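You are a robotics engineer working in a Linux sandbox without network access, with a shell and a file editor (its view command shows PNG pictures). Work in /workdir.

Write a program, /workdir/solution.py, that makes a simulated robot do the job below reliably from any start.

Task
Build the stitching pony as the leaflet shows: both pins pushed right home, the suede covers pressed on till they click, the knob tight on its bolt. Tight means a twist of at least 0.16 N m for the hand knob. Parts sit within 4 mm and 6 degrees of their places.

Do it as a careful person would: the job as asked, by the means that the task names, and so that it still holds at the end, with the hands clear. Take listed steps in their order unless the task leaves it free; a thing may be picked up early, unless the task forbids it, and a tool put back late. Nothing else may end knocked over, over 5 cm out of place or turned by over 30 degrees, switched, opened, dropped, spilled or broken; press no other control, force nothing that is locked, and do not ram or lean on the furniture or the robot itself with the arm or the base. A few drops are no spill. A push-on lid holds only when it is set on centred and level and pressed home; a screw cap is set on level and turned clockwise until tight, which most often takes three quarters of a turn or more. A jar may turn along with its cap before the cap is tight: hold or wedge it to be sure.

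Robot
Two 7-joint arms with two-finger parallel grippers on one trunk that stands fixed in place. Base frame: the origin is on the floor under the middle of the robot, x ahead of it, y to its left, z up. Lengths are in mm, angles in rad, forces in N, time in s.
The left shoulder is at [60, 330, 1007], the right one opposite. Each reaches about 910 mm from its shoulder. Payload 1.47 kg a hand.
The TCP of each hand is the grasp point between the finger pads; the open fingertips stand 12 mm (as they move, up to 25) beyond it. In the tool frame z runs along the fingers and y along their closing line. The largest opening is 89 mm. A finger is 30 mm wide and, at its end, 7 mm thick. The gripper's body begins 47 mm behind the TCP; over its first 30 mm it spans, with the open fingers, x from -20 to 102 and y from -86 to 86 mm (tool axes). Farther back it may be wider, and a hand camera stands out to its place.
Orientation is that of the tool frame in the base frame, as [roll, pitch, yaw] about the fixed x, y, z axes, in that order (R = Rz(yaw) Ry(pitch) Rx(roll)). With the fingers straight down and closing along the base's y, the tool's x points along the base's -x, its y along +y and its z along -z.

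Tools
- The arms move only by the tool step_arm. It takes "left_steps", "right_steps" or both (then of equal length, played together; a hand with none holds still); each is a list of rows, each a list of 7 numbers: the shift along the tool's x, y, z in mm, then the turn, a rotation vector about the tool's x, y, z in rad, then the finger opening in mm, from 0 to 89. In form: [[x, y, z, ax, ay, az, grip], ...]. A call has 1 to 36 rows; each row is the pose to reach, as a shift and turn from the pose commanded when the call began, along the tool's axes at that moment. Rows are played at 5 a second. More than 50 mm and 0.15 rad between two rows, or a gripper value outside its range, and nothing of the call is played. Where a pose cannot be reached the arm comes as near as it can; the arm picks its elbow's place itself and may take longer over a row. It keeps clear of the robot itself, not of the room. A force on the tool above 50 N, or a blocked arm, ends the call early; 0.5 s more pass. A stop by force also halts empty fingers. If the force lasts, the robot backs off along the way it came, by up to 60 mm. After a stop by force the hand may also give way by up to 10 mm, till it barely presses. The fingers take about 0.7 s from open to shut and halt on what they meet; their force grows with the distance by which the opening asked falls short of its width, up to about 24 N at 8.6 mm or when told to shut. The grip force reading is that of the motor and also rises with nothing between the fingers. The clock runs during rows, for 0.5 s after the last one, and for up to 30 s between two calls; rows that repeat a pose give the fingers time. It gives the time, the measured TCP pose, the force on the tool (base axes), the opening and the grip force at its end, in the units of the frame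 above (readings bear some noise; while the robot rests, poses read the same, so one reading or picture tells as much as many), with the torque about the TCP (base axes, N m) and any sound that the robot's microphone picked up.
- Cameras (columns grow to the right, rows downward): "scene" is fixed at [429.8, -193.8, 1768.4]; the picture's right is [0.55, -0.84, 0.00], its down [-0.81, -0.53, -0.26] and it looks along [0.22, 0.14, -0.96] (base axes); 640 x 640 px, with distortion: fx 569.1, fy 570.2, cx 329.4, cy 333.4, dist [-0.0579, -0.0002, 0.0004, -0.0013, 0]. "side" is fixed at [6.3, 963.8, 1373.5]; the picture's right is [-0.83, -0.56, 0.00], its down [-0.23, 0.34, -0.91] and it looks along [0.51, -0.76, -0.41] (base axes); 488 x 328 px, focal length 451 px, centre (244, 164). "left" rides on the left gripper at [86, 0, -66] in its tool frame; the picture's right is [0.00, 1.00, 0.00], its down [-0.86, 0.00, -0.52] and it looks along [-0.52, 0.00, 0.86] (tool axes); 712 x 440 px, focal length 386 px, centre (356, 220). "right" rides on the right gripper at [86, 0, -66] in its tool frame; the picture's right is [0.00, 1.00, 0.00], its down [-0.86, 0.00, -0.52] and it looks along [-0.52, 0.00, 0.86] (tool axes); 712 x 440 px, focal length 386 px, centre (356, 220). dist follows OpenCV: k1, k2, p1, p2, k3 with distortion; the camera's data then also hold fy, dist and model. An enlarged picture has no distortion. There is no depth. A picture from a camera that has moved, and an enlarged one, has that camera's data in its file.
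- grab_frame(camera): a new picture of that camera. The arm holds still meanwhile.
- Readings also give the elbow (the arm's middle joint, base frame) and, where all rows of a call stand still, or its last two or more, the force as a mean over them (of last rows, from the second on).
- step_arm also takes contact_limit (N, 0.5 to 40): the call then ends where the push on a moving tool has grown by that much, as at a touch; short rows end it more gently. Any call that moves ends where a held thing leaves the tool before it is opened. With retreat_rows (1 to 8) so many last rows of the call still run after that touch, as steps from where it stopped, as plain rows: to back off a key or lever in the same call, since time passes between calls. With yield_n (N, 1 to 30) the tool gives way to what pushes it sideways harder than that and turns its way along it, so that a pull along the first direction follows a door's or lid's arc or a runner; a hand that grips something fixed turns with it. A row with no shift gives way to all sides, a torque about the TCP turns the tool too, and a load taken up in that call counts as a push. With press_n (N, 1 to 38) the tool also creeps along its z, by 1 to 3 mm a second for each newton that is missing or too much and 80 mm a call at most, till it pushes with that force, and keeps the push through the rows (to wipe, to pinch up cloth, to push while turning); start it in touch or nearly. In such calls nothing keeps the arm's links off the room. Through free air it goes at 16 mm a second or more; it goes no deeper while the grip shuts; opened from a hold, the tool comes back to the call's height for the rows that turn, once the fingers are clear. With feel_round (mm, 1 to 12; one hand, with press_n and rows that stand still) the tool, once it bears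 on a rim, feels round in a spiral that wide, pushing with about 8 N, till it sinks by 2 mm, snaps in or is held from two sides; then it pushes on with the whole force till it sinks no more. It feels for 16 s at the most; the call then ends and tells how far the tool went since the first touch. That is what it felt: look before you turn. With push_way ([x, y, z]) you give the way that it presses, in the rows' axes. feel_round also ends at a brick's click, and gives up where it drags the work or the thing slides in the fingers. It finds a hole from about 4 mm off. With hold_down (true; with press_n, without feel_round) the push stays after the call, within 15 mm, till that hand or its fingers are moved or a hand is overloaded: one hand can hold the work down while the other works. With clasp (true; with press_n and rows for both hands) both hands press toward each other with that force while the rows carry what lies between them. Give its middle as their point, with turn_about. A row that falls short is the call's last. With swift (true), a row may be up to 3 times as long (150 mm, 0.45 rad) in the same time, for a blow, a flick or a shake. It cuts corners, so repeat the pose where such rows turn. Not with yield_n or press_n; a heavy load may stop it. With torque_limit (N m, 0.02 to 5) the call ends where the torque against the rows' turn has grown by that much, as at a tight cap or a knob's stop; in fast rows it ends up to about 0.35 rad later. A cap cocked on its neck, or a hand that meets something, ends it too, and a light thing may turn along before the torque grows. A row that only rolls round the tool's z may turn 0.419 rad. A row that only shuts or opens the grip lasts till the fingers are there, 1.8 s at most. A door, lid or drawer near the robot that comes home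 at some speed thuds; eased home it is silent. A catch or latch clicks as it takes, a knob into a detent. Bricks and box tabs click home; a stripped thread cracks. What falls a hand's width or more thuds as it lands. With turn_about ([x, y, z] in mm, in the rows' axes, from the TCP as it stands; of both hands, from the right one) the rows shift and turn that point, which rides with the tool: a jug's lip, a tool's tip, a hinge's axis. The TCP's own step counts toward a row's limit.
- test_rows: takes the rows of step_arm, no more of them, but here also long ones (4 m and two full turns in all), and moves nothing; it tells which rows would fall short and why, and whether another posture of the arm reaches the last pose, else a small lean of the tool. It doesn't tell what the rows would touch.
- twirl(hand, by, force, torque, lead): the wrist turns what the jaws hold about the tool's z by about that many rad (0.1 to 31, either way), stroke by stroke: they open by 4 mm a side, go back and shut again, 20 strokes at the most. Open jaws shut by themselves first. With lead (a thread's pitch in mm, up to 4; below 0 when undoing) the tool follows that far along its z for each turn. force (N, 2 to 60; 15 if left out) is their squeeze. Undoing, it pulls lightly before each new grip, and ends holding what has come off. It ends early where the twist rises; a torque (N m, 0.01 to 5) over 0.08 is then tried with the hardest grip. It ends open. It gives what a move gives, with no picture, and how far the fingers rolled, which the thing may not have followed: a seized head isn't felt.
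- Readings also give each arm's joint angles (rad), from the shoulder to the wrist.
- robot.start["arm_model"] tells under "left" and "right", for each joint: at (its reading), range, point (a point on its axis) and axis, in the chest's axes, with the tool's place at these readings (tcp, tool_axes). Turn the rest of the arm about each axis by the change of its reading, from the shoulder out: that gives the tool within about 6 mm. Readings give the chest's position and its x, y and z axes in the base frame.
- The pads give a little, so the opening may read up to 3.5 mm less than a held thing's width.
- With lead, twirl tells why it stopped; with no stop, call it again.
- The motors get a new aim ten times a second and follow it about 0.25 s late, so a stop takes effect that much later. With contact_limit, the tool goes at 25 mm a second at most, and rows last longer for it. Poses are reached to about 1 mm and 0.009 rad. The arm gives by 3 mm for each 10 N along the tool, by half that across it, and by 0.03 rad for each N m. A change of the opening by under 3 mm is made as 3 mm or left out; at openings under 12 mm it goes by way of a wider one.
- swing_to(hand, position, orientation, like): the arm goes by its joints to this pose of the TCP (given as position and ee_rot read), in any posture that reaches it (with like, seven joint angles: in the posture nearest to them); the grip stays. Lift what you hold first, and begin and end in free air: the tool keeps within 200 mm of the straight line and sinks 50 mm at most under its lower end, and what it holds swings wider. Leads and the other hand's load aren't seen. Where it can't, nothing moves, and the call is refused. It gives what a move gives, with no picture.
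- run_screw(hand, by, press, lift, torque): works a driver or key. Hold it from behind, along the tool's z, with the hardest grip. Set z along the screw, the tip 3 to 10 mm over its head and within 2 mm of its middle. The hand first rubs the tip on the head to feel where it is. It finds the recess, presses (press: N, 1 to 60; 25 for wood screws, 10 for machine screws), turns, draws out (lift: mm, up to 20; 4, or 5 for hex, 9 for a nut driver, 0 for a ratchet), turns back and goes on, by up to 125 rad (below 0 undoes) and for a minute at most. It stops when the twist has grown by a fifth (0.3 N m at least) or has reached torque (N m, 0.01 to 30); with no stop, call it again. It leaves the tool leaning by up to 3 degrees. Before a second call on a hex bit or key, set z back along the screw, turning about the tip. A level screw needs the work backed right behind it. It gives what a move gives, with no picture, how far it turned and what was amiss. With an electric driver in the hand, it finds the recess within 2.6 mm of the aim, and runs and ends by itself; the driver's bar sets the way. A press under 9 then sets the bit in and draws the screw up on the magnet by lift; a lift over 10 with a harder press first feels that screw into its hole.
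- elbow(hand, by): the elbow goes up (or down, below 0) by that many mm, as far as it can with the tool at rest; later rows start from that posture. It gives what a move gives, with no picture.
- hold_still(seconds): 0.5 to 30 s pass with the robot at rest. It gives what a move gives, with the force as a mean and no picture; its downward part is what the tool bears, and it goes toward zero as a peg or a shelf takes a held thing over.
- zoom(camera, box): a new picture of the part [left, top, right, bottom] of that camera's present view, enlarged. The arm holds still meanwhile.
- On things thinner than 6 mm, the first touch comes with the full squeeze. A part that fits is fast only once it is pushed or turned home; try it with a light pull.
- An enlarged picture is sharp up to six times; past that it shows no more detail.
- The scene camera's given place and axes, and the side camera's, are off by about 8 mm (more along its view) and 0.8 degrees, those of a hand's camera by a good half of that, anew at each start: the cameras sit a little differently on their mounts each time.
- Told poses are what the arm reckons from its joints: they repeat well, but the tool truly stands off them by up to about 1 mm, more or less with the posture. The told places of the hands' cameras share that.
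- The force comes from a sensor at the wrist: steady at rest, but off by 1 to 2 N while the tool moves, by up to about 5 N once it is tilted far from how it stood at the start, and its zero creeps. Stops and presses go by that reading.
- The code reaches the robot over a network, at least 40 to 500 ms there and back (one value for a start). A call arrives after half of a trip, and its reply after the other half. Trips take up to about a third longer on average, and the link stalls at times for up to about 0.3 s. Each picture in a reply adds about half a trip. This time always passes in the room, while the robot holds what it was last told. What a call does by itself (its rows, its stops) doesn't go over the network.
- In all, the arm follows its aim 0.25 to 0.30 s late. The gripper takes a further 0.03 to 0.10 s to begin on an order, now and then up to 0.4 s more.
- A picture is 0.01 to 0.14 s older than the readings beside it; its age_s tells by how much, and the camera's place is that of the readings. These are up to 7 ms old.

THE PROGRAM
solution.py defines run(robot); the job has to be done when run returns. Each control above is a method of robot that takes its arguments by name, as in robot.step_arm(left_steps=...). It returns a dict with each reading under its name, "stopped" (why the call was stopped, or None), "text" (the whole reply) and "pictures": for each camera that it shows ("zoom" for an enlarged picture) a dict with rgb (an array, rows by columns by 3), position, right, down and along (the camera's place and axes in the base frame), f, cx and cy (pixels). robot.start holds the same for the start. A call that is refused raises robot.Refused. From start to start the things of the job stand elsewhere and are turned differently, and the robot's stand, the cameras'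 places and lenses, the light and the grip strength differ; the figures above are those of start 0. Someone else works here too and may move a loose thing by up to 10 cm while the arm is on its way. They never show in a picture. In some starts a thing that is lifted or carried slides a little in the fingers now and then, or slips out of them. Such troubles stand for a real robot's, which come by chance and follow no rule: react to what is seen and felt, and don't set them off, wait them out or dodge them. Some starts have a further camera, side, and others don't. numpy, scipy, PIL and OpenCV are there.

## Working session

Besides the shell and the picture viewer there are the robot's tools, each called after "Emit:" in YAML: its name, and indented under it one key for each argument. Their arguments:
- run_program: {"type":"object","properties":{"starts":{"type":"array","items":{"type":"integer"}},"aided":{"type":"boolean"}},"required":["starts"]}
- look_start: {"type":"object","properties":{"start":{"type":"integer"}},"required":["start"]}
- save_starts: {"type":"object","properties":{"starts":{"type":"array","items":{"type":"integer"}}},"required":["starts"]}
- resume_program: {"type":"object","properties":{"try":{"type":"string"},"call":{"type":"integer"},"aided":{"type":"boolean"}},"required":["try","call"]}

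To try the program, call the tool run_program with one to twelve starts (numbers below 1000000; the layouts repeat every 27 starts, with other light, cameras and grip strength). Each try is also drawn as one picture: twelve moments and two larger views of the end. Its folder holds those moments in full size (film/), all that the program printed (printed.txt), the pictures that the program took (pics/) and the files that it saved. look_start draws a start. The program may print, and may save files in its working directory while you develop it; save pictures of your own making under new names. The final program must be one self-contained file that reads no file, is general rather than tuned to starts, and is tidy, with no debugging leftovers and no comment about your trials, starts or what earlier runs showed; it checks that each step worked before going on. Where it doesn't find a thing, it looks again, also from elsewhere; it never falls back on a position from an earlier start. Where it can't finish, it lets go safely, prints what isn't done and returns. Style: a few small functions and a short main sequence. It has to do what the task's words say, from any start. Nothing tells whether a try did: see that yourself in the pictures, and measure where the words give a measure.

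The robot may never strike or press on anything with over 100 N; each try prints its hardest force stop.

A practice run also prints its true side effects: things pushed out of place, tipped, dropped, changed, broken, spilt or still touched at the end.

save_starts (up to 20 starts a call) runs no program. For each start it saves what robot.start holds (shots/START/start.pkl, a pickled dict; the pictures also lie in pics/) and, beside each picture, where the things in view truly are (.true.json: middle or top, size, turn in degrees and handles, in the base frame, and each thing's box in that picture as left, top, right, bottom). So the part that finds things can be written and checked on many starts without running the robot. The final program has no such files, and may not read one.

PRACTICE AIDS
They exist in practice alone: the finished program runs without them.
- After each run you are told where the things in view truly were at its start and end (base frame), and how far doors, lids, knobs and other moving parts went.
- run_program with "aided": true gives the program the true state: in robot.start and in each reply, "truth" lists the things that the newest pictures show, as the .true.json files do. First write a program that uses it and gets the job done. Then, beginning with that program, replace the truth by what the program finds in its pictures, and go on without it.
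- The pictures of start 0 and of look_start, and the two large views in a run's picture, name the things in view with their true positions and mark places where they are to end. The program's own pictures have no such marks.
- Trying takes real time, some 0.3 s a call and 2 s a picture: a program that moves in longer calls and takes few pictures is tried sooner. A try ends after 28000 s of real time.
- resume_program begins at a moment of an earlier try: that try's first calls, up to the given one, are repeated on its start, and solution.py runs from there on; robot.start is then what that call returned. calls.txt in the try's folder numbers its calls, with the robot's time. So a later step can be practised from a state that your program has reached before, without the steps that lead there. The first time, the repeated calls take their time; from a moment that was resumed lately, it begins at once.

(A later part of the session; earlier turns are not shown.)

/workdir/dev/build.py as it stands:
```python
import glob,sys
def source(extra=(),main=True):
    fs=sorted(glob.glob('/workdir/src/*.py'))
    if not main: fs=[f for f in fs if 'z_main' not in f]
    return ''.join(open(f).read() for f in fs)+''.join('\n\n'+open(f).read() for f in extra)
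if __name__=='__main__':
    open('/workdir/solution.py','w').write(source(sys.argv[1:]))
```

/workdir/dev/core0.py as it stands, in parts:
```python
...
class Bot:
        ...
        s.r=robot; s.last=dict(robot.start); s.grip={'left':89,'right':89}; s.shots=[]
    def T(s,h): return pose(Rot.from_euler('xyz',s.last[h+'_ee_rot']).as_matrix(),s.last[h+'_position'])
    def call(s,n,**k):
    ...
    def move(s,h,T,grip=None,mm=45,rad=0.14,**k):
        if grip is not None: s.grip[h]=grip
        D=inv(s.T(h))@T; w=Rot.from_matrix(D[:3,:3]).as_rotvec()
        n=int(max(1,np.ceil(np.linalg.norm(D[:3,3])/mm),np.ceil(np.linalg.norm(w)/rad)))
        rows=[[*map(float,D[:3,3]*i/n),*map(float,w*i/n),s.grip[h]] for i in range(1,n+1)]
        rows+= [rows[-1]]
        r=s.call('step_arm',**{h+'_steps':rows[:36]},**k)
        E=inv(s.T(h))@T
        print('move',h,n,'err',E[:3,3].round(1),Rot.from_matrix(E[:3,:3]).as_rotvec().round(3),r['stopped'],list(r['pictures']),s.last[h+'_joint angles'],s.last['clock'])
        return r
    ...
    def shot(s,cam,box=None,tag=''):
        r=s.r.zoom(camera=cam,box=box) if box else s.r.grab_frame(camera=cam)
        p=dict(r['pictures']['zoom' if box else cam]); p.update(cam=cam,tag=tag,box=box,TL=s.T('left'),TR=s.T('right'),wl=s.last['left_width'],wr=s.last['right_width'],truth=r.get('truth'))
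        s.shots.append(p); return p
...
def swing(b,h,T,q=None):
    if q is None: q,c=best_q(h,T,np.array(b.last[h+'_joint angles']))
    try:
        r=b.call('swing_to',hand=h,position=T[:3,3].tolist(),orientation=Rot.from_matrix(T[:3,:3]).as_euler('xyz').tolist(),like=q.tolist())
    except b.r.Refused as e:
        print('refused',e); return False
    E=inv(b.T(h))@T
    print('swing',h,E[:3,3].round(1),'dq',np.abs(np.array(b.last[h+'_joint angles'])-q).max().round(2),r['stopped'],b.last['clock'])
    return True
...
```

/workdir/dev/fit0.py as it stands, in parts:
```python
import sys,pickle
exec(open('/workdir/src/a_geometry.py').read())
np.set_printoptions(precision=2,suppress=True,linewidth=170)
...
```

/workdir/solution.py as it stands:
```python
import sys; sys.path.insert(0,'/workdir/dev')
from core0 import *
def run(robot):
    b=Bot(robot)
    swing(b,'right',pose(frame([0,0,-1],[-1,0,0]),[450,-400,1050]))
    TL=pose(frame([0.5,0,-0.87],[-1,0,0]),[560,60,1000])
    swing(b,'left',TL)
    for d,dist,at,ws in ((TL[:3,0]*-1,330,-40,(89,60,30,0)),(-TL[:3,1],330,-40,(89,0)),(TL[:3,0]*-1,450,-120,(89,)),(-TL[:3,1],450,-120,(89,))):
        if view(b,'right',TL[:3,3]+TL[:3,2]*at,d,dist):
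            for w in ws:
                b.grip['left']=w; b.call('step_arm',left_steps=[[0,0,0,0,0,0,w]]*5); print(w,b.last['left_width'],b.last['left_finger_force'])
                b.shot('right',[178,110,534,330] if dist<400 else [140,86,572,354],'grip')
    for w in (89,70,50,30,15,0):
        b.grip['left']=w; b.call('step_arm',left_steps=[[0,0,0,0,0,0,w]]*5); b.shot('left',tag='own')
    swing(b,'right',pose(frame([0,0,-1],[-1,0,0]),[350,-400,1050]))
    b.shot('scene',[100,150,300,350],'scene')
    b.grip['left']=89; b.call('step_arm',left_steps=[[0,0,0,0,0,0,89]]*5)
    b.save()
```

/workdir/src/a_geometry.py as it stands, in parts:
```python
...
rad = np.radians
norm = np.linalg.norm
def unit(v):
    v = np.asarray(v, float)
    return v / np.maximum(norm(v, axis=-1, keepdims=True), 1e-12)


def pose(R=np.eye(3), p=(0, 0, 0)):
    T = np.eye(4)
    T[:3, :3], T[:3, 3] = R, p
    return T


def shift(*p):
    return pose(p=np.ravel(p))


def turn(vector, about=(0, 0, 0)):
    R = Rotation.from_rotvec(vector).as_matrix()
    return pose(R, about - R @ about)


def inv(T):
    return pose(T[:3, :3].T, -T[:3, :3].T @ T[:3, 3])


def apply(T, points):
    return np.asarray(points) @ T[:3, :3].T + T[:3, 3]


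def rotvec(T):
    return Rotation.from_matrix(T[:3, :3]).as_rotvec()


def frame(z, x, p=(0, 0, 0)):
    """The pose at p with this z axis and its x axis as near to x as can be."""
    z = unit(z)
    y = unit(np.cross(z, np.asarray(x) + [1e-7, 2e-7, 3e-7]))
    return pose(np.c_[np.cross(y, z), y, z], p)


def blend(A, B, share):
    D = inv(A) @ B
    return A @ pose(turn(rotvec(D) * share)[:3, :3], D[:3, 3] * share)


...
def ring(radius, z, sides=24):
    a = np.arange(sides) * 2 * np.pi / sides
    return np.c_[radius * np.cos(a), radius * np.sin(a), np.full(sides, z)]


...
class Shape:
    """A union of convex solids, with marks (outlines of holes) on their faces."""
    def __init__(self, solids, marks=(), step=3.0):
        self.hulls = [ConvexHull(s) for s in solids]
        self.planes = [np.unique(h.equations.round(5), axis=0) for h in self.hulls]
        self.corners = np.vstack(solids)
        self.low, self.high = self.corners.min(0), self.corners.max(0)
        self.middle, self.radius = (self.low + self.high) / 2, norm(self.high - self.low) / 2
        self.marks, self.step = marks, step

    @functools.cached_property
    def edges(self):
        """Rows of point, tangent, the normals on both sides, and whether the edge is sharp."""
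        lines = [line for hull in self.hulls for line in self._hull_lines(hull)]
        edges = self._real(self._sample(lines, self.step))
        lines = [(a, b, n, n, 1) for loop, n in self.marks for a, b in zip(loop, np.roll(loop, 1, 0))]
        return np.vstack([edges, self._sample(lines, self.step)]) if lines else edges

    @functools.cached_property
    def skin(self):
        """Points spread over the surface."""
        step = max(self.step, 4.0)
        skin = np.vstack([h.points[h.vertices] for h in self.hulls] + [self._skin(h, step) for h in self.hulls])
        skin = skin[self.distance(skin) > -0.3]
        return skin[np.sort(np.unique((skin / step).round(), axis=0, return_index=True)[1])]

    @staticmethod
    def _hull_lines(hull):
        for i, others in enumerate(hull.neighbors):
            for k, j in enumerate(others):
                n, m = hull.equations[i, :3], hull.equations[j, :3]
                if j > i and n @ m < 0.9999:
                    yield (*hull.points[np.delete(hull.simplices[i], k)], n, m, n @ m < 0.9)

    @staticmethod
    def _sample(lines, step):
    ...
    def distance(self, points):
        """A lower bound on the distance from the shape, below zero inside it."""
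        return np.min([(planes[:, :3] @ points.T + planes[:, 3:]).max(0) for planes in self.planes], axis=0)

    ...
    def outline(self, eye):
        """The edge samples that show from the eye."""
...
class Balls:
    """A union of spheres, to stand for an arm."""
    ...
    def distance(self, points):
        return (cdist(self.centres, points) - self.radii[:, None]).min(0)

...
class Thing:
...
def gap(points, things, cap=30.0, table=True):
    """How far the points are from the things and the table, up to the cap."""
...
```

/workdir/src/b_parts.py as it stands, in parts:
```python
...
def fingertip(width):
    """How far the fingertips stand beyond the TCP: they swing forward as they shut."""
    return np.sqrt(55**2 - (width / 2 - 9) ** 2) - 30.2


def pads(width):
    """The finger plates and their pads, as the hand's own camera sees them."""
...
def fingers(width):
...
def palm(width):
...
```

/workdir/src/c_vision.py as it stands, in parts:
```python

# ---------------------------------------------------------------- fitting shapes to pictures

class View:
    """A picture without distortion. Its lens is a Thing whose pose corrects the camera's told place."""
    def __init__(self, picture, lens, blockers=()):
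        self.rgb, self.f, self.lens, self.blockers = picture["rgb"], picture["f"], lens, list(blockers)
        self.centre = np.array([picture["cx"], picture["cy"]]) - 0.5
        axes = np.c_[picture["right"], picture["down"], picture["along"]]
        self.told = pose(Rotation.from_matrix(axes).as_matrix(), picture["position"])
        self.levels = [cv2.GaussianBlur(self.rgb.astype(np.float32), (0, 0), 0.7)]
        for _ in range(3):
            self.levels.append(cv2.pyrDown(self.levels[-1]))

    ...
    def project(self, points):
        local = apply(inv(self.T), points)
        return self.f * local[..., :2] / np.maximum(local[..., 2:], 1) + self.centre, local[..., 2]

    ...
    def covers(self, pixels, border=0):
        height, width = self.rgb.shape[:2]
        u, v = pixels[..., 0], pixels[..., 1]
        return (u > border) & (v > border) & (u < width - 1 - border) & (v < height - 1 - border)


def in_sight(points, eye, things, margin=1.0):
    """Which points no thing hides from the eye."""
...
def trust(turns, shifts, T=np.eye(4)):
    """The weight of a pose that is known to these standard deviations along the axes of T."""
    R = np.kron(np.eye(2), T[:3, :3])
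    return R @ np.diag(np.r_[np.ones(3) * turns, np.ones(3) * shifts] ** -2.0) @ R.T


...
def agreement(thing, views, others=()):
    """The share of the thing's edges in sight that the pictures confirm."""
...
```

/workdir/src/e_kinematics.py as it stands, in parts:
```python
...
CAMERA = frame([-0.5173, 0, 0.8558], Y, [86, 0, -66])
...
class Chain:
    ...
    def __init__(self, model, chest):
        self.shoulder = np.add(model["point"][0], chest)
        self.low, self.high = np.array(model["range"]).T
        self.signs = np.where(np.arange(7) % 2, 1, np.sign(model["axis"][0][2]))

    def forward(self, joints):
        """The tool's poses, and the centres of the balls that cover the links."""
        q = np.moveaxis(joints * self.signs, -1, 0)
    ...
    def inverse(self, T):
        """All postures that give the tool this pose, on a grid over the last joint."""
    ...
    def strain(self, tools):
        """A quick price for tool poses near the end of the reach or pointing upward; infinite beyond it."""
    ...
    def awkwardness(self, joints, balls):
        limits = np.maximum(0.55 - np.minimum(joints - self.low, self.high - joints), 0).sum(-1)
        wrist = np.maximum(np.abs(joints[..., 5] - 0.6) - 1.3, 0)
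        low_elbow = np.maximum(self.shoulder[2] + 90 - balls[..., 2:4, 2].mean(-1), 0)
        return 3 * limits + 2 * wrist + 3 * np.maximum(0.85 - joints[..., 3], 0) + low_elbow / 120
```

View /workdir/start0/pics/000_scene.png

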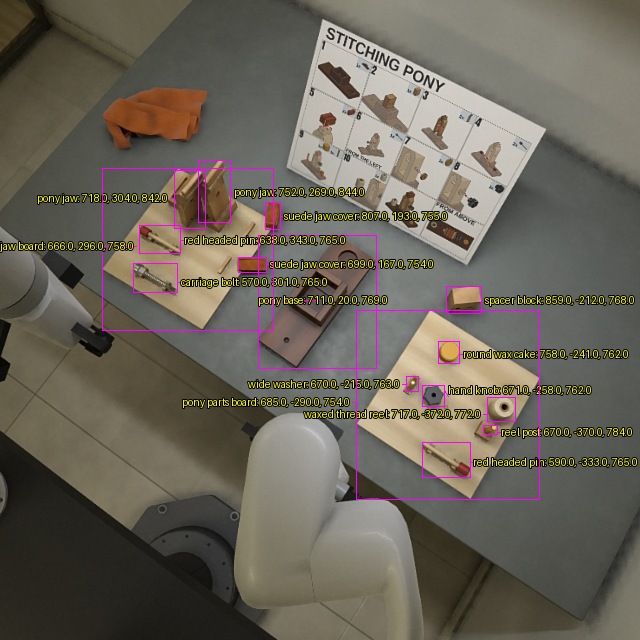

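```bash
cd /workdir; cat > src/f_arms.py <<'EOF'


# ---------------------------------------------------------------- the arms

class Trouble(Exception):
    """A step didn't work."""


def lens():
    return Thing("lens", np.eye(4), Balls(np.zeros((1, 3)), np.zeros(1)))


class Cell:
    """The robot's last readings and what is known of the things on the table."""

    def __init__(self, robot):
        self.robot, self.state, self.things = robot, dict(robot.start), []
        self.left, self.right = self.arms = Arm(self, "left"), Arm(self, "right")
        self.left.other, self.right.other = self.right, self.left
        self.random = np.random.default_rng(0)

    def call(self, control, **arguments):
        reply = getattr(self.robot, control)(**arguments)
        self.state.update(reply)
        for arm in self.arms:
            if arm.load:
                arm.load.T = arm.T @ arm.hold
        return reply

    def all(self, kind):
        return [thing for thing in self.things if thing.kind == kind]


class Arm:
    def __init__(self, cell, name):
        self.cell, self.name, self.lens = cell, name, lens()
        self.chain = Chain(cell.state["arm_model"][name], cell.state["chest position"])
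        self.grip, self.load, self.hold = 89.0, None, None

    def read(self, key):
        return np.array(self.cell.state[f"{self.name}_{key}"])

    @property
    def T(self):
        return pose(Rotation.from_euler("xyz", self.read("ee_rot")).as_matrix(), self.read("position"))

    @property
    def joints(self):
        return self.read("joint angles")

    @property
    def width(self):
        return int(np.clip(self.read("width").round(), 0, 89))

    def body(self):
        balls = Balls(self.chain.forward(self.joints)[1], Chain.RADII)
        return [Thing("arm", np.eye(4), balls), Thing("palm", self.T, palm(self.width)), Thing("fingers", self.T, fingers(self.width))]

    def obstacles(self, *but):
        return [t for t in self.cell.things if t is not self.load and t not in but] + self.other.body()

    def carry(self, thing):
        self.load, self.hold = thing, thing and inv(self.T) @ thing.T

    def step(self, poses, grip=None, **options):
        self.grip = self.grip if grip is None else float(np.clip(grip, 0, 89))
        steps = [inv(self.T) @ T for T in poses]
        rows = [[*D[:3, 3].tolist(), *rotvec(D).tolist(), self.grip] for D in steps]
        return self.cell.call("step_arm", **{self.name + "_steps": rows}, **options)

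    def line(self, T, pace=35, **options):
        """Move straight to the pose, by so many mm a row."""
        D = inv(self.T) @ T
        count = int(np.clip(max(norm(D[:3, 3]) / pace, norm(rotvec(D)) / 0.12) + 1, 1, 36))
        return self.step([blend(self.T, T, (k + 1) / count) for k in range(count)], **options)

    def open(self, width):
        if abs(width - self.grip) >= 1:
            self.step([self.T], width)

    def posture(self, poses, obstacles):
        """The price and joint angles of the best posture at the first pose from which the other poses can follow."""
        prices, later = np.zeros(1), None
        for T in poses[::-1]:
            joints = self.chain.inverse(T)[::2]
            if not len(joints):
                return np.inf, None
            balls = self.chain.forward(joints)[1]
            room = (gap(balls, obstacles, 110) - Chain.RADII).min(1)
            own = self.chain.awkwardness(joints, balls) + np.where(room > 4, np.maximum(40 - room, 0) / 15, np.inf)
            prices = own / len(poses) + (0 if later is None else (prices + 2 * cdist(joints, later, "chebyshev") ** 2).min(1))
            later = joints
        best = (prices + 0.08 * np.abs(later - self.joints).sum(1)).argmin()
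        return prices[best], later[best]

    def clearance(self, joints, obstacles):
        """The least gap between the arm or its load and the obstacles, at each of these postures."""
        tools, balls = self.chain.forward(joints)
        points = hand_points(self.width, 14)
        if self.load:
            points = np.r_[points, apply(self.hold, self.load.shape.spread(10))]
        return np.minimum(gap(carry(tools, points), obstacles).min(1), (gap(balls, obstacles, 100) - Chain.RADII).min(1))

    def route(self, goal):
        """Postures that lead to the goal with room to spare all the way."""
        start, obstacles = self.joints, self.obstacles()
        ends = self.clearance(np.array([start, goal]), obstacles)

        def free(a, b, room):
            joints = np.linspace(a, b, int(np.abs(b - a).max() / 0.04) + 3)
            away = np.array([np.abs(joints - end).max(1) for end in (start, goal)])
            needed = np.minimum((ends[:, None] - 2 + 40 * away).min(0), room)
            return all((self.clearance(joints[k::3], obstacles) >= needed[k::3]).all() for k in range(3))

        def raised(joints, height, back):
            found = self.chain.inverse(shift(-back, 0, height) @ self.chain.forward(joints)[0])
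            return [found[norm(found - joints, axis=1).argmin()]] if len(found) else []

        lifts = ((40, 0), (90, 20), (160, 50), (240, 120))
        first, last = ([[]] + [raised(end, *lift) for lift in lifts] for end in (start, goal))
        middles = [[]] + [raised((start + goal) / 2, *lift) for lift in lifts[1:]] + [[self.chain.rest]]
        routes = [[start, *a, *b, *c, goal] for a in first for b in middles for c in last]
        routes.sort(key=lambda r: norm(np.diff(r, axis=0), axis=1).sum() + 0.2 * len(r))
        for room in (25, 12):
            check = functools.cache(lambda a, b: free(np.array(a), np.array(b), room))
            for route in routes:
                if all(check(tuple(a), tuple(b)) for a, b in zip(route, route[1:])):
                    return route
        raise Trouble(f"the {self.name} arm finds no free way")

    def swing(self, goal):
        route = self.route(goal)
        for a, b in zip(route, route[1:]):
            for joints in np.linspace(a, b, int(np.abs(b - a).max() / 1.3) + 2)[1:]:
                T = self.chain.forward(joints)[0]
                angles = Rotation.from_matrix(T[:3, :3]).as_euler("xyz").tolist()
                reply = self.cell.call("swing_to", hand=self.name, position=T[:3, 3].tolist(), orientation=angles, like=joints.tolist())
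                if reply["stopped"]:
                    raise Trouble(f"the {self.name} arm was stopped: {reply['stopped']}")

    def go(self, *poses, but=()):
        """Travel to the first pose, in a posture that also suits the others."""
        price, joints = self.posture(poses, self.obstacles(*but))
        if price == np.inf:
            raise Trouble(f"a pose is beyond the {self.name} arm")
        self.swing(joints)

    def park(self):
        if np.abs(self.joints - self.chain.rest).max() > 0.2:
            self.swing(self.chain.rest)

    def picture(self, points=None):
        """What the hand's camera sees, enlarged round the points if any are given."""
        picture = self.cell.call("grab_frame", camera=self.name)["pictures"][self.name]
        view = View(picture, self.lens, self.body()[1:] + self.other.body())
        view.marks = [Thing("pads", self.T, Shape(pads(float(self.read("width")))))] if not self.load else []
        return view

    def look(self, target, distance, direction=Z):
        """Bring the camera to where it sees the target from about this direction."""
        sides = unit(np.vstack([Z] + [ring(np.sin(a), np.cos(a), 16) for a in rad([15, 30, 45, 60])]))
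        sides = sides[[in_sight(target[None] + 30 * side, target + distance * side, self.obstacles(), 8)[0] for side in sides]]
        rolls = np.array([turn(a * Z) for a in rad(np.arange(0, 360, 30))]) @ inv(CAMERA)
        tools = (np.array([frame(-side, X, target + distance * side) for side in sides])[:, None] @ rolls).reshape(-1, 4, 4)
        prices = self.chain.strain(tools) + 3 * np.repeat(np.arccos(np.clip(sides @ unit(direction), -1, 1)), len(rolls))
        prices += 0.15 * (3 - np.einsum("nij,ij->n", tools[:, :3, :3], self.T[:3, :3]))
        obstacles, options = self.obstacles(), []
        for k in np.argsort(prices)[:150]:
            if len(options) < 6 and prices[k] < np.inf and gap(apply(tools[k], hand_points(self.width, 14)), obstacles).min() > 25:
                price, joints = self.posture([tools[k]], obstacles)
                options += [(price + prices[k], joints)] * (price < np.inf)
        if not options:
            raise Trouble(f"the {self.name} camera finds no view")
        self.swing(min(options, key=lambda option: option[0])[1])
        return self.picture()
EOF
python3 - <<'EOF'
import re
p='/workdir/src/a_geometry.py'; s=open(p).read()
s=s.replace('''    @staticmethod
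    def _hull_lines(hull):''','''    @functools.cache
    def spread(self, step):
        """Points on the surface, about this far apart."""
        return self.skin[np.unique((self.skin / step).round(), axis=0, return_index=True)[1]]

    @staticmethod
    def _hull_lines(hull):''')
open(p,'w').write(s)
p='/workdir/src/b_parts.py'; s=open(p).read()
i=s.index('@functools.cache\ndef hand_points')
s=s[:i]+'''@functools.cache
def hand_points(width, step):
    return np.r_[fingers(width).spread(step), palm(width).spread(1.6 * step + 4)]
'''
open(p,'w').write(s)
p='/workdir/src/e_kinematics.py'; s=open(p).read()
s=s.replace('''np.sign(model["axis"][0][2]))
''','''np.sign(model["axis"][0][2]))
        joints = self.inverse(frame(-Z, X, self.shoulder + (300, np.sign(self.shoulder[1]) * 130, 90)))
        self.rest = joints[self.awkwardness(joints, self.forward(joints)[1]).argmin()]
''')
open(p,'w').write(s)
EOF
cat > dev/lab.py <<'EOF'
import sys,pickle,time,json; sys.path.insert(0,'/workdir/dev')
import build
exec(compile(build.source(main=False),'solution','exec'))
np.set_printoptions(precision=2,suppress=True,linewidth=170)
def start(n): return pickle.load(open(f'/workdir/shots/{n}/start.pkl','rb'))
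EOF
python3 - <<'EOF'
exec(open('/workdir/dev/lab.py').read())
s=start(17)
for h in('left','right'):
    c=Chain(s['arm_model'][h],s['chest position']); print(c.rest, s[h+'_joint angles'])
    for x in (X,-X):
        q=c.inverse(frame(-Z,x,c.shoulder+(300,np.sign(c.shoulder[1])*130,90))); a=c.awkwardness(q,c.forward(q)[1]); print(len(q),(a<0.01).sum(),q[a<0.01][::8])
print([len(hand_points(50,k)) for k in(4,8,14,24)])
print(open('/workdir/shots/17/pics/000_scene.true.json').read()[:1500])
EOF
```

```text
[ 1.74  0.71 -2.49  2.12  0.41  1.62 -0.86] [0.679, -0.288, -0.26, 2.175, -0.079, 1.246, -2.686]
87 56 [[ 1.74  0.71 -2.49  2.12  0.41  1.62 -0.86]
 [ 1.3   1.   -2.36  2.08  0.66  1.83 -1.15]
 [ 0.84 -0.86 -0.75  2.1  -0.55  1.72  0.2 ]
 [ 0.35 -0.62 -0.52  2.13 -0.29  1.56 -0.09]
 [-0.34 -0.51 -0.05  2.14 -0.02  1.51 -0.38]
 [-1.06 -0.58  0.46  2.13  0.25  1.55 -0.67]
 [-1.58 -0.81  0.73  2.1   0.51  1.69 -0.97]]
76 28 [[ 1.73  0.72 -2.48  2.12  0.41  1.62  2.28]
 [ 1.29  1.   -2.36  2.08  0.66  1.83  1.99]
 [-1.35 -0.69  0.63  2.12  0.38  1.6   2.32]
 [-1.8  -0.96  0.78  2.08  0.63  1.8   2.02]]
[ 1.2   1.08 -2.35  2.07  0.72  1.9  -1.22] [1.035, -0.419, -0.368, 2.061, -0.148, 1.477, -2.431]
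87 56 [[ 1.2   1.08 -2.35  2.07  0.72  1.9  -1.22]
 [ 1.62  0.78 -2.43  2.11  0.48  1.66 -0.93]
 [-1.69 -0.88  0.76  2.1   0.57  1.74 -1.04]
 [-1.21 -0.63  0.55  2.13  0.31  1.57 -0.75]
 [-0.53 -0.51  0.09  2.14  0.04  1.51 -0.46]
 [ 0.19 -0.57 -0.43  2.13 -0.23  1.54 -0.16]
 [ 0.73 -0.79 -0.72  2.11 -0.49  1.67  0.13]]
76 28 [[ 1.2   1.08 -2.35  2.07  0.72  1.9   1.92]
 [ 1.61  0.78 -2.43  2.11  0.48  1.66  2.21]
 [-1.7  -0.89  0.76  2.09  0.57  1.74  2.1 ]
 [-1.22 -0.63  0.55  2.13  0.32  1.57  2.39]]
[1514, 468, 181, 77]
{"time_s": 0.0, "things": [{"name": "pony base", "centre": [715.0, -50.0, 769.0], "size": [260.0, 90.0, 58.0], "yaw": -90.0, "tilt": 0, "foot_top_z": [740.0, 798.0], "box": [251, 260, 388, 354]}, {"name": "spacer block", "centre": [812.0, -106.0, 768.0], "size": [30.0, 50.0, 56.0], "yaw": -56.0, "tilt": 0, "foot_top_z": [740.0, 796.0], "box": [356, 254, 377, 290]}, {"name": "pony jaw", "centre": [750.0, 296.0, 844.0], "size": [30.0, 50.0, 190.0], "yaw": -94.0, "tilt": 0, "foot_top_z": [749.0, 939.0], "box": [140, 171, 179, 218]}, {"name": "red headed pin", "centre": [640.0, 290.0, 765.0], "size": [18.0, 18.0, 94.0], "yaw": 174.0, "tilt": 90, "foot_top_z": [756.0, 774.0], "box": [128, 255, 170, 281]}, {"name": "pony jaw", "centre": [695.0, 243.0, 844.0], "size": [30.0, 50.0, 190.0], "yaw": 125.0, "tilt": 0, "foot_top_z": [749.0, 939.0], "box": [150, 208, 194, 269]}, {"name": "red headed pin", "centre": [590.0, -383.0, 765.0], "size": [18.0, 18.0, 94.0], "yaw": 178.0, "tilt": 90, "foot_top_z": [756.0, 774.0], "box": [429, 422, 477, 449]}, {"name": "carriage bolt", "centre": [567.0, 256.0, 765.0], "size": [22.0, 22.0, 96.0], "yaw": 54.0, "tilt": 90, "foot_top_z": [754.0, 776.0], "box": [125, 292, 168, 321]}, {"name": "wide washer", "centre": [670.0, -265.0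, 763.0], "size": [27.0, 27.0, 6.0], "yaw": -180.0, "tilt": 90, "foot_top_z": [749.0, 776.0], "box": [406, 363, 415, 377]}, {"name": "reel post", "centre": [670.0, -420.0, 784.0], "size": [10.0, 10.0, 70.0], "yaw": 90.0, "tilt"
```

```bash
cd /workdir; python3 - <<'EOF'
p='/workdir/src/e_kinematics.py'; s=open(p).read()
s=s.replace("self.shoulder + (300, np.sign(self.shoulder[1]) * 130, 90)","self.shoulder + (240, np.sign(self.shoulder[1]) * 210, 70)")
s=s.replace("""        return 3 * limits + 2 * wrist + 3 * np.maximum(0.85 - joints[..., 3], 0) + low_elbow / 120""",
"""        twist = (joints[..., ::2] ** 2 * (0.1, 0.2, 0.04, 0.04)).sum(-1)
        return 3 * limits + 2 * wrist + 3 * np.maximum(0.85 - joints[..., 3], 0) + low_elbow / 120 + twist""")
open(p,'w').write(s)
EOF
cat > src/g_grasps.py <<'EOF'


# ---------------------------------------------------------------- choosing grasps

def spins(count, middle=None):
    turns = [turn(2 * np.pi * k / count * Z) for k in range(count)]
    return np.array(turns + ([] if middle is None else [T @ turn(np.pi * X, middle * Z) for T in turns]))


def across(degrees):
    return turn(rad(degrees) * Z)[:3, 0]


SYMMETRIES = {"base": spins(1), "spacer": spins(2), "jaw": spins(1), "pin": spins(18), "cover": spins(2), "bolt": spins(4),
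              "washer": spins(18, 0), "knob": spins(6), "post": spins(12, 35), "wax": spins(18), "reel": spins(12, 23)}

# Where a part can be pinched: the point, the closing line, the width and a price.
PINCHES = {
    "base": [((0, 0, 48), Y, 75.5, 0)] + [((0, s * 31.5, 48), Y, 12, 1) for s in SIDES] + [((s * 37.6, 0, 50), X, 12, 2) for s in SIDES],
    "spacer": [((0, 0, z), axis, width, 0) for z in (30, 46) for axis, width in ((Y, 50), (X, 30))] + [((0, 0, 28), Z, 56, 0)],
    "jaw": [((x, 0, z), Y, 50, abs(z - 105) / 50) for x, z in ((0, 65), (0, 90), (0, 115), (3, 140), (12, 160))]
           + [((0, y, 110), X, 16, 0.3) for y in (-15, 15)],
    "pin": [((0, 0, -11), Y, 18, 0), ((0, 0, 20), Y, 8, 1)],
    "cover": [((0, 0, 15), Y, 54.5, 0), ((0, 0, 15), X, 14.5, 0.3), ((0, 0, 12), Z, 24.4, 0.3)],
    "bolt": [((0, 0, -5.5), across(a), 22, 0) for a in range(0, 90, 15)] + [((0, 0, 35), across(a), 8, 1) for a in (0, 30, 60)],
    "washer": [((0, 0, 0), Y, 27.4, 0), ((11, 0, 0), Z, 5.6, 1)],
    "knob": [((0, 0, 19), Y, 32.3, 0), ((0, 0, 19), X, 36, 2)],
    "post": [((0, 0, z), Y, 10, 0) for z in (40, 58)],
    "wax": [((0, 0, 19), Y, 35.8, 0)],
    "reel": [((0, 0, z), Y, 37, 0) for z in (23, 35)],
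}
PLAY = 13
HOVER = 60


def opening(width):
    return int(min(width + PLAY, 89))


@functools.cache
def grasps(kind):
    """The tool poses in the part's frame at which the hand can come in and shut on it, with their widths and prices."""
    shape, found = SHAPES[kind], []
    for (point, axis, width, price), angle, roll, depth, aside in itertools.product(
            PINCHES[kind], rad(np.arange(0, 360, 15)), spins(2), (4.5, 9, 16), (-9, 0, 9)):
        T = frame(axis, X if axis[2] else Z, point) @ turn(angle * Z) @ frame(X, -Y) @ roll @ shift(aside, 0, depth - fingertip(width))
        coming = carry([T, T @ shift(0, 0, -25), T @ shift(0, 0, -HOVER)], hand_points(opening(width), 8)).reshape(-1, 3)
        if shape.distance(coming).min() > 2.5 and shape.distance(apply(T, hand_points(round(width) + 2, 8))).min() > 0.3:
            found.append((T, width, price + {4.5: 1.0, 9: 0.3, 16: 0}[depth] + abs(aside) / 15))
    return tuple(np.array(column) for column in zip(*found))


class Station:
    """One arm's grasps on a part at one pose, which the part reaches or leaves by way of the given shift."""

    def __init__(self, arm, thing, T, way, only=True):
        self.arm, self.thing, self.T, self.way = arm, thing, T, way
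        self.obstacles, (local, self.widths, _) = arm.obstacles(thing), grasps(thing.kind)
        self.tools = (T @ SYMMETRIES[thing.kind])[:, None] @ local
        self.prices = np.where(only, arm.chain.strain(self.tools), np.inf)
        self.checked = np.zeros(self.prices.shape, bool)
        for step, width in itertools.product((60, 14), np.unique(self.widths)):
            some = (self.prices < np.inf) & (self.widths == width)
            if some.any():
                self.prices[some] += np.where(self.room(self.tools[some], opening(width), step) > 1, 0, np.inf)

    def room(self, tools, width, step):
        return gap(carry(tools, hand_points(width, step)), self.obstacles, 10).min(-1)

    def path(self, tool):
        return tool @ shift(0, 0, -HOVER), tool, shift(self.way) @ tool

    def best(self, grasp):
        """The index of the cheapest way to use the grasp, after a closer look at it."""
        index = self.prices[:, grasp].argmin(), grasp
        if not self.checked[index]:
            self.checked[index], width = True, self.widths[grasp]
            hover, tool, away = self.path(self.tools[index])
            room = min(self.room([blend(tool, hover, k) for k in (0, 0.15, 0.4, 1)], opening(width), 4).min(),
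                       self.room([blend(tool, away, k) for k in (0, 0.2, 0.5, 1)], round(width), 4).min())
            self.prices[index] += np.inf if room < 1.5 else 3 / room + self.arm.posture((hover, tool, away), self.obstacles)[0]
        return index


def cheapest(pairs):
    """Among pairs of stations, the price of the best grasp that serves both, the pair, the grasp's width and both tool poses."""
    for _ in range(400):
        totals = [a.prices.min(0) + b.prices.min(0) + grasps(a.thing.kind)[2] for a, b in pairs]
        k = np.argmin([total.min() for total in totals])
        (a, b), grasp = pairs[k], totals[k].argmin()
        if totals[k][grasp] == np.inf:
            break
        i, j = a.best(grasp), b.best(grasp)
        if a.prices[i] + b.prices[j] + grasps(a.thing.kind)[2][grasp] <= totals[k][grasp] + 0.6:
            return totals[k][grasp], (a, b), a.widths[grasp], a.tools[i], b.tools[j]
    return None
EOF
cat >> dev/lab.py <<'EOF'
EOF
cat > dev/truth.py <<'EOF'
NAMES={'pony base':'base','spacer block':'spacer','pony jaw':'jaw','red headed pin':'pin','carriage bolt':'bolt','wide washer':'washer','reel post':'post','waxed thread reel':'reel','round wax cake':'wax','suede jaw cover':'cover','hand knob':'knob','pony jaw board':'jaw board','pony parts board':'parts board'}
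def from_truth(ts):
    out=[]
    for t in ts:
        k=NAMES.get(t['name'])
        if not k: continue
        sh=SHAPES[k]; c=np.array(t['centre']); R=turn(rad(t['yaw'])*Z)
        if t['tilt']>45:
            if k in('pin','bolt'): R=frame(X,Z)
            elif k=='washer': R=frame(Y,Z)
            elif k=='cover': R=frame(np.cross(Z,across(t['yaw'])) if 0 else X,Z)
        if 'board' in k: out.append(Thing(k,shift(c[0],c[1],740)@R)); continue
        out.append(Thing(k,shift(c)@R@shift(-sh.middle)))
    return out
EOF
python3 - <<'EOF'
exec(open('/workdir/dev/lab.py').read()); exec(open('/workdir/dev/truth.py').read())
ts=json.load(open('/workdir/shots/17/pics/000_scene.true.json'))['things']
for t in ts: print(t['name'],t['centre'],t['yaw'],t['tilt'])
for k in PINCHES:
    t=time.time(); g=grasps(k); print(k,len(g[0]),round(time.time()-t,1))
EOF
```

```text
pony base [715.0, -50.0, 769.0] -90.0 0
spacer block [812.0, -106.0, 768.0] -56.0 0
pony jaw [750.0, 296.0, 844.0] -94.0 0
red headed pin [640.0, 290.0, 765.0] 174.0 90
pony jaw [695.0, 243.0, 844.0] 125.0 0
red headed pin [590.0, -383.0, 765.0] 178.0 90
carriage bolt [567.0, 256.0, 765.0] 54.0 90
wide washer [670.0, -265.0, 763.0] -180.0 90
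reel post [670.0, -420.0, 784.0] 90.0 0
waxed thread reel [745.0, -428.0, 772.0] -49.0 0
round wax cake [762.0, -361.0, 762.0] 178.0 0
suede jaw cover [852.0, 129.0, 747.0] -179.0 90
suede jaw cover [654.0, 155.0, 761.0] -94.0 0
hand knob [667.0, -365.0, 762.0] 173.0 0
jaw board [661.0, 240.0, 758.0] -94.0 0
base 388 0.8
spacer 2160 0.7
jaw 1727 0.8
pin 638 0.4
cover 1296 0.4
bolt 3310 1.6
washer 864 0.3
knob 864 0.5
post 852 0.3
wax 432 0.2
reel 864 0.4
```

```bash
cd /workdir; cat > dev/exp.py <<'EOF'
exec(open('/workdir/dev/truth.py').read())
import pickle,os,time,json
np.set_printoptions(precision=1,suppress=True,linewidth=170)
SHOTS=[]; N=[0]
_call=Cell.call
def call(self,c,**k):
    N[0]+=1
    r=_call(self,c,**k)
    for n,p in r['pictures'].items(): SHOTS.append(dict(p,tag=str(N[0]),cam=k.get('camera')))
    return r
Cell.call=call
def say(arm,tag,r=None,ref=None):
    s=arm.cell.state; e='' if ref is None else f" off {(arm.T[:3,3]-ref[:3,3])} {np.degrees(norm(rotvec(inv(ref)@arm.T))):.1f}deg"
    extra='' if r is None else ' | '.join(l for l in r['text'].split('\n') if not l.startswith(('left_','right_','clock','chest','right joints','left joints')))
    print(f"[{N[0]} t{s['clock']:.0f}] {tag}{e} F{arm.read('force')} M{np.round(arm.read('moment')*1000)} w{float(arm.read('width'))} {extra}")
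def keep(cell,tag):
    pickle.dump(dict(n=N[0],things=[(t.kind,t.T) for t in cell.things],arms=[(a.lens.T,a.grip,cell.things.index(a.load) if a.load else None,a.hold) for a in cell.arms],model=cell.state['arm_model']),open(f'/workdir/dev/ck/{tag}.pkl','wb'))
    print('checkpoint',tag,N[0],os.path.basename(os.getcwd()))
def restore(robot,tag):
    d=pickle.load(open(f'/workdir/dev/ck/{tag}.pkl','rb')); robot.start.setdefault('arm_model',d['model']); cell=Cell(robot); N[0]=d['n']
    cell.things=[Thing(k,T) for k,T in d['things']]
    for a,(L,g,i,h) in zip(cell.arms,d['arms']): a.lens.T,a.grip,a.load,a.hold=L,g,(None if i is None else cell.things[i]),h
    return cell
def draw(view,things,name):
    im=np.clip(255*(view.rgb/255.)**0.7,0,255).astype(np.uint8)
    for t in things:
        uv,z=view.project(apply(t.T,t.shape.outline(apply(inv(t.T),view.eye))[:,:3]))
        for u in uv[(z>20)&view.covers(uv)]: cv2.circle(im,(int(u[0]*16),int(u[1]*16)),10,(0,255,0),-1,cv2.LINE_AA,4)
    cv2.imwrite(name+'.png',im[...,::-1])
def rest(cell,*ts): return [t for t in cell.things if t not in ts]
def show(t): return f"{t.kind} {t.middle} rot {np.degrees(rotvec(t.T))}"
def calibrate(cell):
    base=cell.all('base')[0]
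    for arm in cell.arms:
        s=1 if arm.name=='left' else -1
        vs=[arm.look(base.middle,260,d) for d in((0,0,1),(-.7,0,1),(-.1,.7*s,1),(-.4,-.5*s,1))]
        fit({base:LEVEL,arm.lens:MOUNT},vs,(8,5,3,2,1.2,1.2),rest(cell,base))
        print(arm.name,show(base),arm.lens.T[:3,3],np.degrees(rotvec(arm.lens.T)),agreement(base,vs)); arm.park()
def refine(arm,thing,dirs=((0,0,1),(-.7,0,1)),trust_=LOOSE,d=200):
    vs=[arm.look(thing.middle,d,k) for k in dirs]; fit({thing:trust_},vs,(4,3,2,1.2,1.2),rest(arm.cell,thing)); print('  refine',show(thing),round(agreement(thing,vs,arm.cell.things),2)); return vs
def pick(arm,thing,tool,width,way):
    hover=tool@shift(0,0,-HOVER); arm.open(opening(width)); arm.go(hover,tool,shift(way)@tool,but=[thing])
    before=thing.T; v=arm.picture(); fit({thing:trust(0.02,1.0)},[v],(3,2,1.2),rest(arm.cell,thing)); tool=thing.T@inv(before)@tool
    draw(v,[thing],f'pick_{thing.kind}_{N[0]}')
    arm.line(tool@shift(0,0,-15)); r=arm.line(tool,contact_limit=8); say(arm,'at grasp',r,tool)
    r=arm.step([arm.T],0); say(arm,'shut',r,tool)
    arm.carry(thing); up=shift(way)@arm.T; r=arm.line(up,pace=12); say(arm,'lifted',r,up)
def inhand(arm,fixed=(),views=(),t=trust(0.04,1.5)):
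    thing=arm.load; v=arm.picture(); before=thing.at(thing.T)
    fit({thing:t,**{f:trust(0.01,1) for f in fixed}},[v,*views],(3,2,1.2,1.2),rest(arm.cell,thing,*fixed)); arm.carry(thing)
    print('  in hand moved',thing.middle-before.middle,np.degrees(rotvec(thing.T@inv(before.T))),round(agreement(thing,[v,*views],arm.cell.things),2)); draw(v,[thing,*fixed],f'hand_{thing.kind}_{N[0]}')
def plan(cell,thing,goal,way,lift=60*Z,arms=None):
    t=time.time()
    r=cheapest([(Station(a,thing,thing.T,lift),Station(a,thing,goal,way)) for a in arms or cell.arms])
    price,(a,b),w,tool,end=r
    print('plan',thing.kind,a.arm.name,round(price,1),w,'pick z',tool[:3,2].round(2).tolist(),'put z',end[:3,2].round(2).tolist(),round(time.time()-t,1),'s')
    return a.arm,w,tool,end
def release(arm,w):
    arm.open(opening(w)); arm.carry(None); r=arm.line(arm.T@shift(0,0,-HOVER))
def scene(cell,tag,at,px=70):
    p=cell.robot.start['pictures'].get('scene') if 0 else None
SEAT={'spacer':shift(0,0,18),'jaw':shift(-23.3,0,26),'pin':frame(X,Y,(-43.6,12,43)),'cover':shift(-9.3,0,196),'bolt':frame(X,Y,(-31.3,0,126)),'washer':frame(X,Y,(34.1,0,126)),'knob':frame(X,Y,(37,0,126)),'post':shift(-100,0,7),'wax':shift(100,0,8),'reel':shift(-100,0,18)}
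EOF
mkdir -p dev/ck
cat > /tmp/e1.py <<'EOF'
def run(robot):
    cell=Cell(robot); ts=json.load(open('/workdir/shots/17/pics/000_scene.true.json'))['things']
    cell.things=from_truth(ts)+[Thing('parts board',shift(685,-340,740)@turn(rad(-90)*Z))]
    for t,d in zip(cell.all('pin')+cell.all('bolt'),(-94,90,-94)): t.T=shift(t.middle)@frame(across(d),Z)@shift(-t.shape.middle)
    c=cell.all('cover')[0]; c.T=shift(c.middle)@frame(X,Z)@shift(-c.shape.middle)
    for a in cell.arms: a.park()
    calibrate(cell); keep(cell,'cal')
    base=cell.all('base')[0]; goal=shift(590,-50,740)@turn(rad(-90)*Z)
    arm,w,tool,end=plan(cell,base,goal,12*Z,12*Z)
    pick(arm,base,tool,w,12*Z)
    r=arm.line(shift(0,0,12)@goal@inv(arm.hold),pace=15); say(arm,'over',r)
    T=shift(0,0,-3)@goal@inv(arm.hold); r=arm.line(T,pace=2,contact_limit=5); say(arm,'down',r,goal@inv(arm.hold))
    release(arm,w); refine(arm,base,trust_=LEVEL,d=260); keep(cell,'base')
    sp=cell.all('spacer')[0]; refine(arm,sp,trust_=LEVEL); goal=base.T@SEAT['spacer']
    arm2,w,tool,end=plan(cell,sp,goal,55*Z,arms=[arm]); pick(arm,sp,tool,w,60*Z)
    goal=end@arm.hold; goal=min((base.T@SEAT['spacer']@S for S in SYMMETRIES['spacer']),key=lambda T:norm(rotvec(inv(T)@goal)))
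    arm.go(shift(0,0,55)@end,end,but=[base]); inhand(arm,[base]); keep(cell,'spacer_over')
    end=goal@inv(arm.hold); r=arm.line(shift(0,0,44)@end); say(arm,'above',r,end)
    for k in range(3):
        r=arm.line(shift(0,0,-3)@end,pace=4,contact_limit=8); say(arm,'in',r,end)
    release(arm,w); vs=refine(arm,sp); draw(vs[1],[sp,base],'spacer_done'); print(apply(inv(base.T),sp.T[:3,3])); keep(cell,'spacer')
EOF
python3 dev/build.py dev/exp.py /tmp/e1.py
```

```text
(no output)
```

Emit:
run_program:
  starts: [17]

```text
start 17: the program crashed; ended at 8 s after 4 calls; force stops 0; side effects: none; picture: runs/007_start17/film.png
truly, at the start (base frame, mm): pony base middle [715.0, -50.0, 769.0], turned -90.0 degrees; spacer block middle [812.0, -106.0, 768.0], turned -56.0 degrees; pony jaw middle [750.0, 296.0, 844.0], turned -94.0 degrees; red headed pin middle [640.0, 290.0, 765.0], turned 174.0 degrees; pony jaw middle [695.0, 243.0, 844.0], turned 125.0 degrees; red headed pin middle [590.0, -383.0, 765.0], turned 178.0 degrees; carriage bolt middle [567.0, 256.0, 765.0], turned 54.0 degrees; wide washer middle [670.0, -265.0, 763.0], turned -180.0 degrees; reel post middle [670.0, -420.0, 784.0], turned 90.0 degrees; waxed thread reel middle [745.0, -428.0, 772.0], turned -49.0 degrees; round wax cake middle [762.0, -361.0, 762.0], turned 178.0 degrees; suede jaw cover middle [852.0, 129.0, 747.0], turned -179.0 degrees; suede jaw cover middle [654.0, 155.0, 761.0], turned -94.0 degrees; hand knob middle [667.0, -365.0, 762.0], turned 173.0 degrees; jaw board middle [661.0, 240.0, 758.0], turned -94.0 degrees
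truly, at the end (base frame, mm): pony base middle [715.0, -50.0, 769.0], turned -90.0 degrees; spacer block middle [812.0, -106.0, 768.0], turned -56.0 degrees; pony jaw middle [750.0, 296.0, 844.0], turned -94.0 degrees; red headed pin middle [640.0, 290.0, 765.0], turned 174.0 degrees; pony jaw middle [695.0, 243.0, 844.0], turned 125.0 degrees; red headed pin middle [590.0, -383.0, 765.0], turned 178.0 degrees; carriage bolt middle [567.0, 256.0, 765.0], turned 54.0 degrees; wide washer middle [670.0, -265.0, 763.0], turned -180.0 degrees; reel post middle [670.0, -420.0, 784.0], turned 90.0 degrees; waxed thread reel middle [745.0, -428.0, 772.0], turned -49.0 degrees; round wax cake middle [762.0, -361.0, 762.0], turned 178.0 degrees; suede jaw cover middle [852.0, 129.0, 747.0], turned -179.0 degrees; suede jaw cover middle [654.0, 155.0, 761.0], turned -94.0 degrees; hand knob middle [667.0, -365.0, 762.0], turned 173.0 degrees
Traceback (most recent call last):
  File "solution.py", line 894, in run
    calibrate(cell); keep(cell,'cal')
    ~~~~~~~~~^^^^^^
  File "solution.py", line 859, in calibrate
    vs=[arm.look(base.middle,260,d) for d in((0,0,1),(-.7,0,1),(-.1,.7*s,1),(-.4,-.5*s,1))]
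        ~~~~~~~~^^^^^^^^^^^^^^^^^^^
  File "solution.py", line 721, in look
    options += [(price + prices[k], joints)] * (price < np.inf)
               ~~~~~~~~~~~~~~~~~~~~~~~~~~~~~~^~~~~~~~~~~~~~~~~~
TypeError: can't multiply sequence by non-int of type 'numpy.bool'
```

```bash
cd /workdir; python3 - <<'EOF'
p='/workdir/src/f_arms.py'; s=open(p).read()
s=s.replace("""                options += [(price + prices[k], joints)] * (price < np.inf)""","""                if price < np.inf:
                    options.append((price + prices[k], joints))""")
open(p,'w').write(s)
EOF
cat > dev/fake.py <<'EOF'
"""python3 dev/fake.py START : dry-run solution.py on a kinematic stand-in"""
import sys,os,pickle,numpy as np,time
G={}
class Refused(Exception): pass
class Fake:
    Refused=Refused
    def __init__(s,n,G):
        s.G=G; s.start=pickle.load(open(f'/workdir/shots/{n}/start.pkl','rb')); s.s={k:v for k,v in s.start.items() if k not in('pictures',)}
        s.ch={h:G['Chain'](s.s['arm_model'][h],s.s['chest position']) for h in('left','right')}; s.n=0
    def T(s,h): return s.G['pose'](s.G['Rotation'].from_euler('xyz',s.s[h+'_ee_rot']).as_matrix(),s.s[h+'_position'])
    def put(s,h,T,like):
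        Q=s.ch[h].inverse(T)
        if len(Q):
            q=Q[np.abs(Q-like).max(1).argmin()]; s.s[h+'_joint angles']=q.tolist()
        else: print('FAKE: out of reach',h,T[:3,3].round())
        s.s[h+'_position']=T[:3,3].tolist(); s.s[h+'_ee_rot']=s.G['Rotation'].from_matrix(T[:3,:3]).as_euler('xyz').tolist()
    def reply(s,**k): s.n+=1; return dict(s.s,stopped=None,text='',pictures=k)
    def step_arm(s,**k):
        for h in s.ch:
            if h+'_steps' in k:
                rows=np.array(k[h+'_steps']); assert len(rows)<=36; T0=s.T(h); last=np.eye(4)
                for r in rows:
                    D=s.G['shift'](r[:3])@s.G['turn'](r[3:6]); E=s.G['inv'](last)@D; w=s.G['rotvec'](E); last=D
                    assert np.linalg.norm(E[:3,3])<=50 and (np.linalg.norm(w)<=.15 or np.linalg.norm(w[:2])<1e-3),r
                    s.put(h,T0@D,np.array(s.s[h+'_joint angles']))
                s.s[h+'_width']=max(r[6],s.G.get('FAKE_WIDTH',[20])[0]) if r[6]==0 else r[6]; s.s['clock']+=.5+.2*len(rows)
        return s.reply()
    def swing_to(s,hand,position,orientation,like):
        s.put(hand,s.G['pose'](s.G['Rotation'].from_euler('xyz',orientation).as_matrix(),position),np.array(like)); s.s['clock']+=2; return s.reply()
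    def pic(s,camera):
        if camera=='scene': return dict(s.start['pictures']['scene'])
        C=s.T(camera)@s.G['CAMERA']
        return dict(rgb=np.full((440,712,3),99,np.uint8),f=386.,cx=356,cy=220,position=C[:3,3],right=C[:3,0],down=C[:3,1],along=C[:3,2])
    def grab_frame(s,camera): return s.reply(**{camera:s.pic(camera)})
    def zoom(s,camera,box): return s.reply(zoom=s.pic(camera))
    def __getattr__(s,n): return lambda **k: s.reply()
if __name__=='__main__':
    os.makedirs('/tmp/fake',exist_ok=True); os.chdir('/tmp/fake')
    src=open('/workdir/solution.py').read().replace("open(f'/workdir/dev/ck/{tag}.pkl','wb')","open(f'/tmp/fake/{tag}.pkl','wb')")
    exec(compile(src,'/workdir/solution.py','exec'),G); r=Fake(int(sys.argv[1]),G); t=time.time(); G['run'](r); print('calls',r.n,'cpu',round(time.time()-t))
EOF
python3 dev/build.py dev/exp.py /tmp/e1.py; python3 dev/fake.py 17 2>&1 | cut -c1-170 | tail -30
```

```text
[33 t42] lifted off [ 0. -0.  0.] 0.0deg F[0. 0. 0.] M[0. 0. 0.] w20.0 
[34 t44] over F[0. 0. 0.] M[0. 0. 0.] w20.0 
[35 t46] down off [ 0. -0. -3.] 0.0deg F[0. 0. 0.] M[0. 0. 0.] w20.0 
  refine base [590. -50. 766.] rot [  0.  -0. -90.] 0.0
checkpoint base 42 fake
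  refine spacer [ 812. -106.  768.] rot [  0.   0. -56.] 0.0
plan spacer right 2.3 30 pick z [0.41, 0.28, -0.87] put z [0.5, 0.0, -0.87] 1.8 s
[54 t68] at grasp off [ 0. -0. -0.] 0.0deg F[0. 0. 0.] M[0. 0. 0.] w43.0 
[55 t69] shut off [ 0. -0. -0.] 0.0deg F[0. 0. 0.] M[0. 0. 0.] w20.0 
[56 t70] lifted off [ 0. -0.  0.] 0.0deg F[0. 0. 0.] M[0. 0. 0.] w20.0 
  in hand moved [0. 0. 0.] [0. 0. 0.] 0.0
checkpoint spacer_over 59 fake
[60 t75] above off [ 0.  0. 44.] 0.0deg F[0. 0. 0.] M[0. 0. 0.] w20.0 
[61 t78] in off [ 0.  0. -3.] 0.0deg F[0. 0. 0.] M[0. 0. 0.] w20.0 
[62 t79] in off [ 0.  0. -3.] 0.0deg F[0. 0. 0.] M[0. 0. 0.] w20.0 
[63 t79] in off [ 0.  0. -3.] 0.0deg F[0. 0. 0.] M[0. 0. 0.] w20.0 
Traceback (most recent call last):
  File "/workdir/dev/fake.py", line 40, in <module>
    exec(compile(src,'/workdir/solution.py','exec'),G); r=Fake(int(sys.argv[1]),G); t=time.time(); G['run'](r); print('calls',r.n,'cpu',round(time.time()-t))
                                                                                                   ~~~~~~~~^^^
  File "/workdir/solution.py", line 909, in run
    release(arm,w); vs=refine(arm,sp); draw(vs[1],[sp,base],'spacer_done'); print(apply(inv(base.T),sp.T[:3,3])); keep(cell,'spacer')
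                       ~~~~~~^^^^^^^^
  File "/workdir/solution.py", line 864, in refine
    vs=[arm.look(thing.middle,d,k) for k in dirs]; fit({thing:trust_},vs,(4,3,2,1.2,1.2),rest(arm.cell,thing)); print('  refine',show(thing),round(agreement(thing,vs,arm.
        ~~~~~~~~^^^^^^^^^^^^^^^^^^
  File "/workdir/solution.py", line 714, in look
    tools = (np.array([frame(-side, X, target + distance * side) for side in sides])[:, None] @ rolls).reshape(-1, 4, 4)
             ~~~~~~~~~~~~~~~~~~~~~~~~~~~~~~~~~~~~~~~~~~~~~~~~~~~~~~~~~~~~~~~~~~~~~~~~~~~~~~~~~^~~~~~~
ValueError: matmul: Input operand 1 has a mismatch in its core dimension 0, with gufunc signature (n?,k),(k,m?)->(n?,m?) (size 4 is different from 1)
```

```bash
cd /workdir; python3 - <<'EOF'
p='/workdir/src/f_arms.py'; s=open(p).read()
s=s.replace("""        sides = sides[[in_sight(target[None] + 30 * side, target + distance * side, self.obstacles(), 8)[0] for side in sides]]
""","""        screens = [thing for thing in self.obstacles() if gap(target, [thing], table=False) > 5]
        hidden = np.array([not in_sight(target[None], target + distance * side, screens, 4)[0] for side in sides])
""")
s=s.replace("""        prices = self.chain.strain(tools) + 3 * np.repeat(np.arccos(np.clip(sides @ unit(direction), -1, 1)), len(rolls))""",
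"""        prices = self.chain.strain(tools) + np.repeat(3 * norm(sides - unit(direction), axis=1) + 5 * hidden, len(rolls))""")
s=s.replace("rad([15, 30, 45, 60])","rad([15, 30, 45, 60, 75])")
open(p,'w').write(s)
EOF
python3 dev/build.py dev/exp.py /tmp/e1.py; python3 dev/fake.py 17 2>&1 | cut -c1-170 | tail -4
```

```text
  refine spacer [590. -50. 780.] rot [ -0.   0. -90.] 0.0
[-0.  0. 15.]
checkpoint spacer 70 fake
calls 70 cpu 5
```

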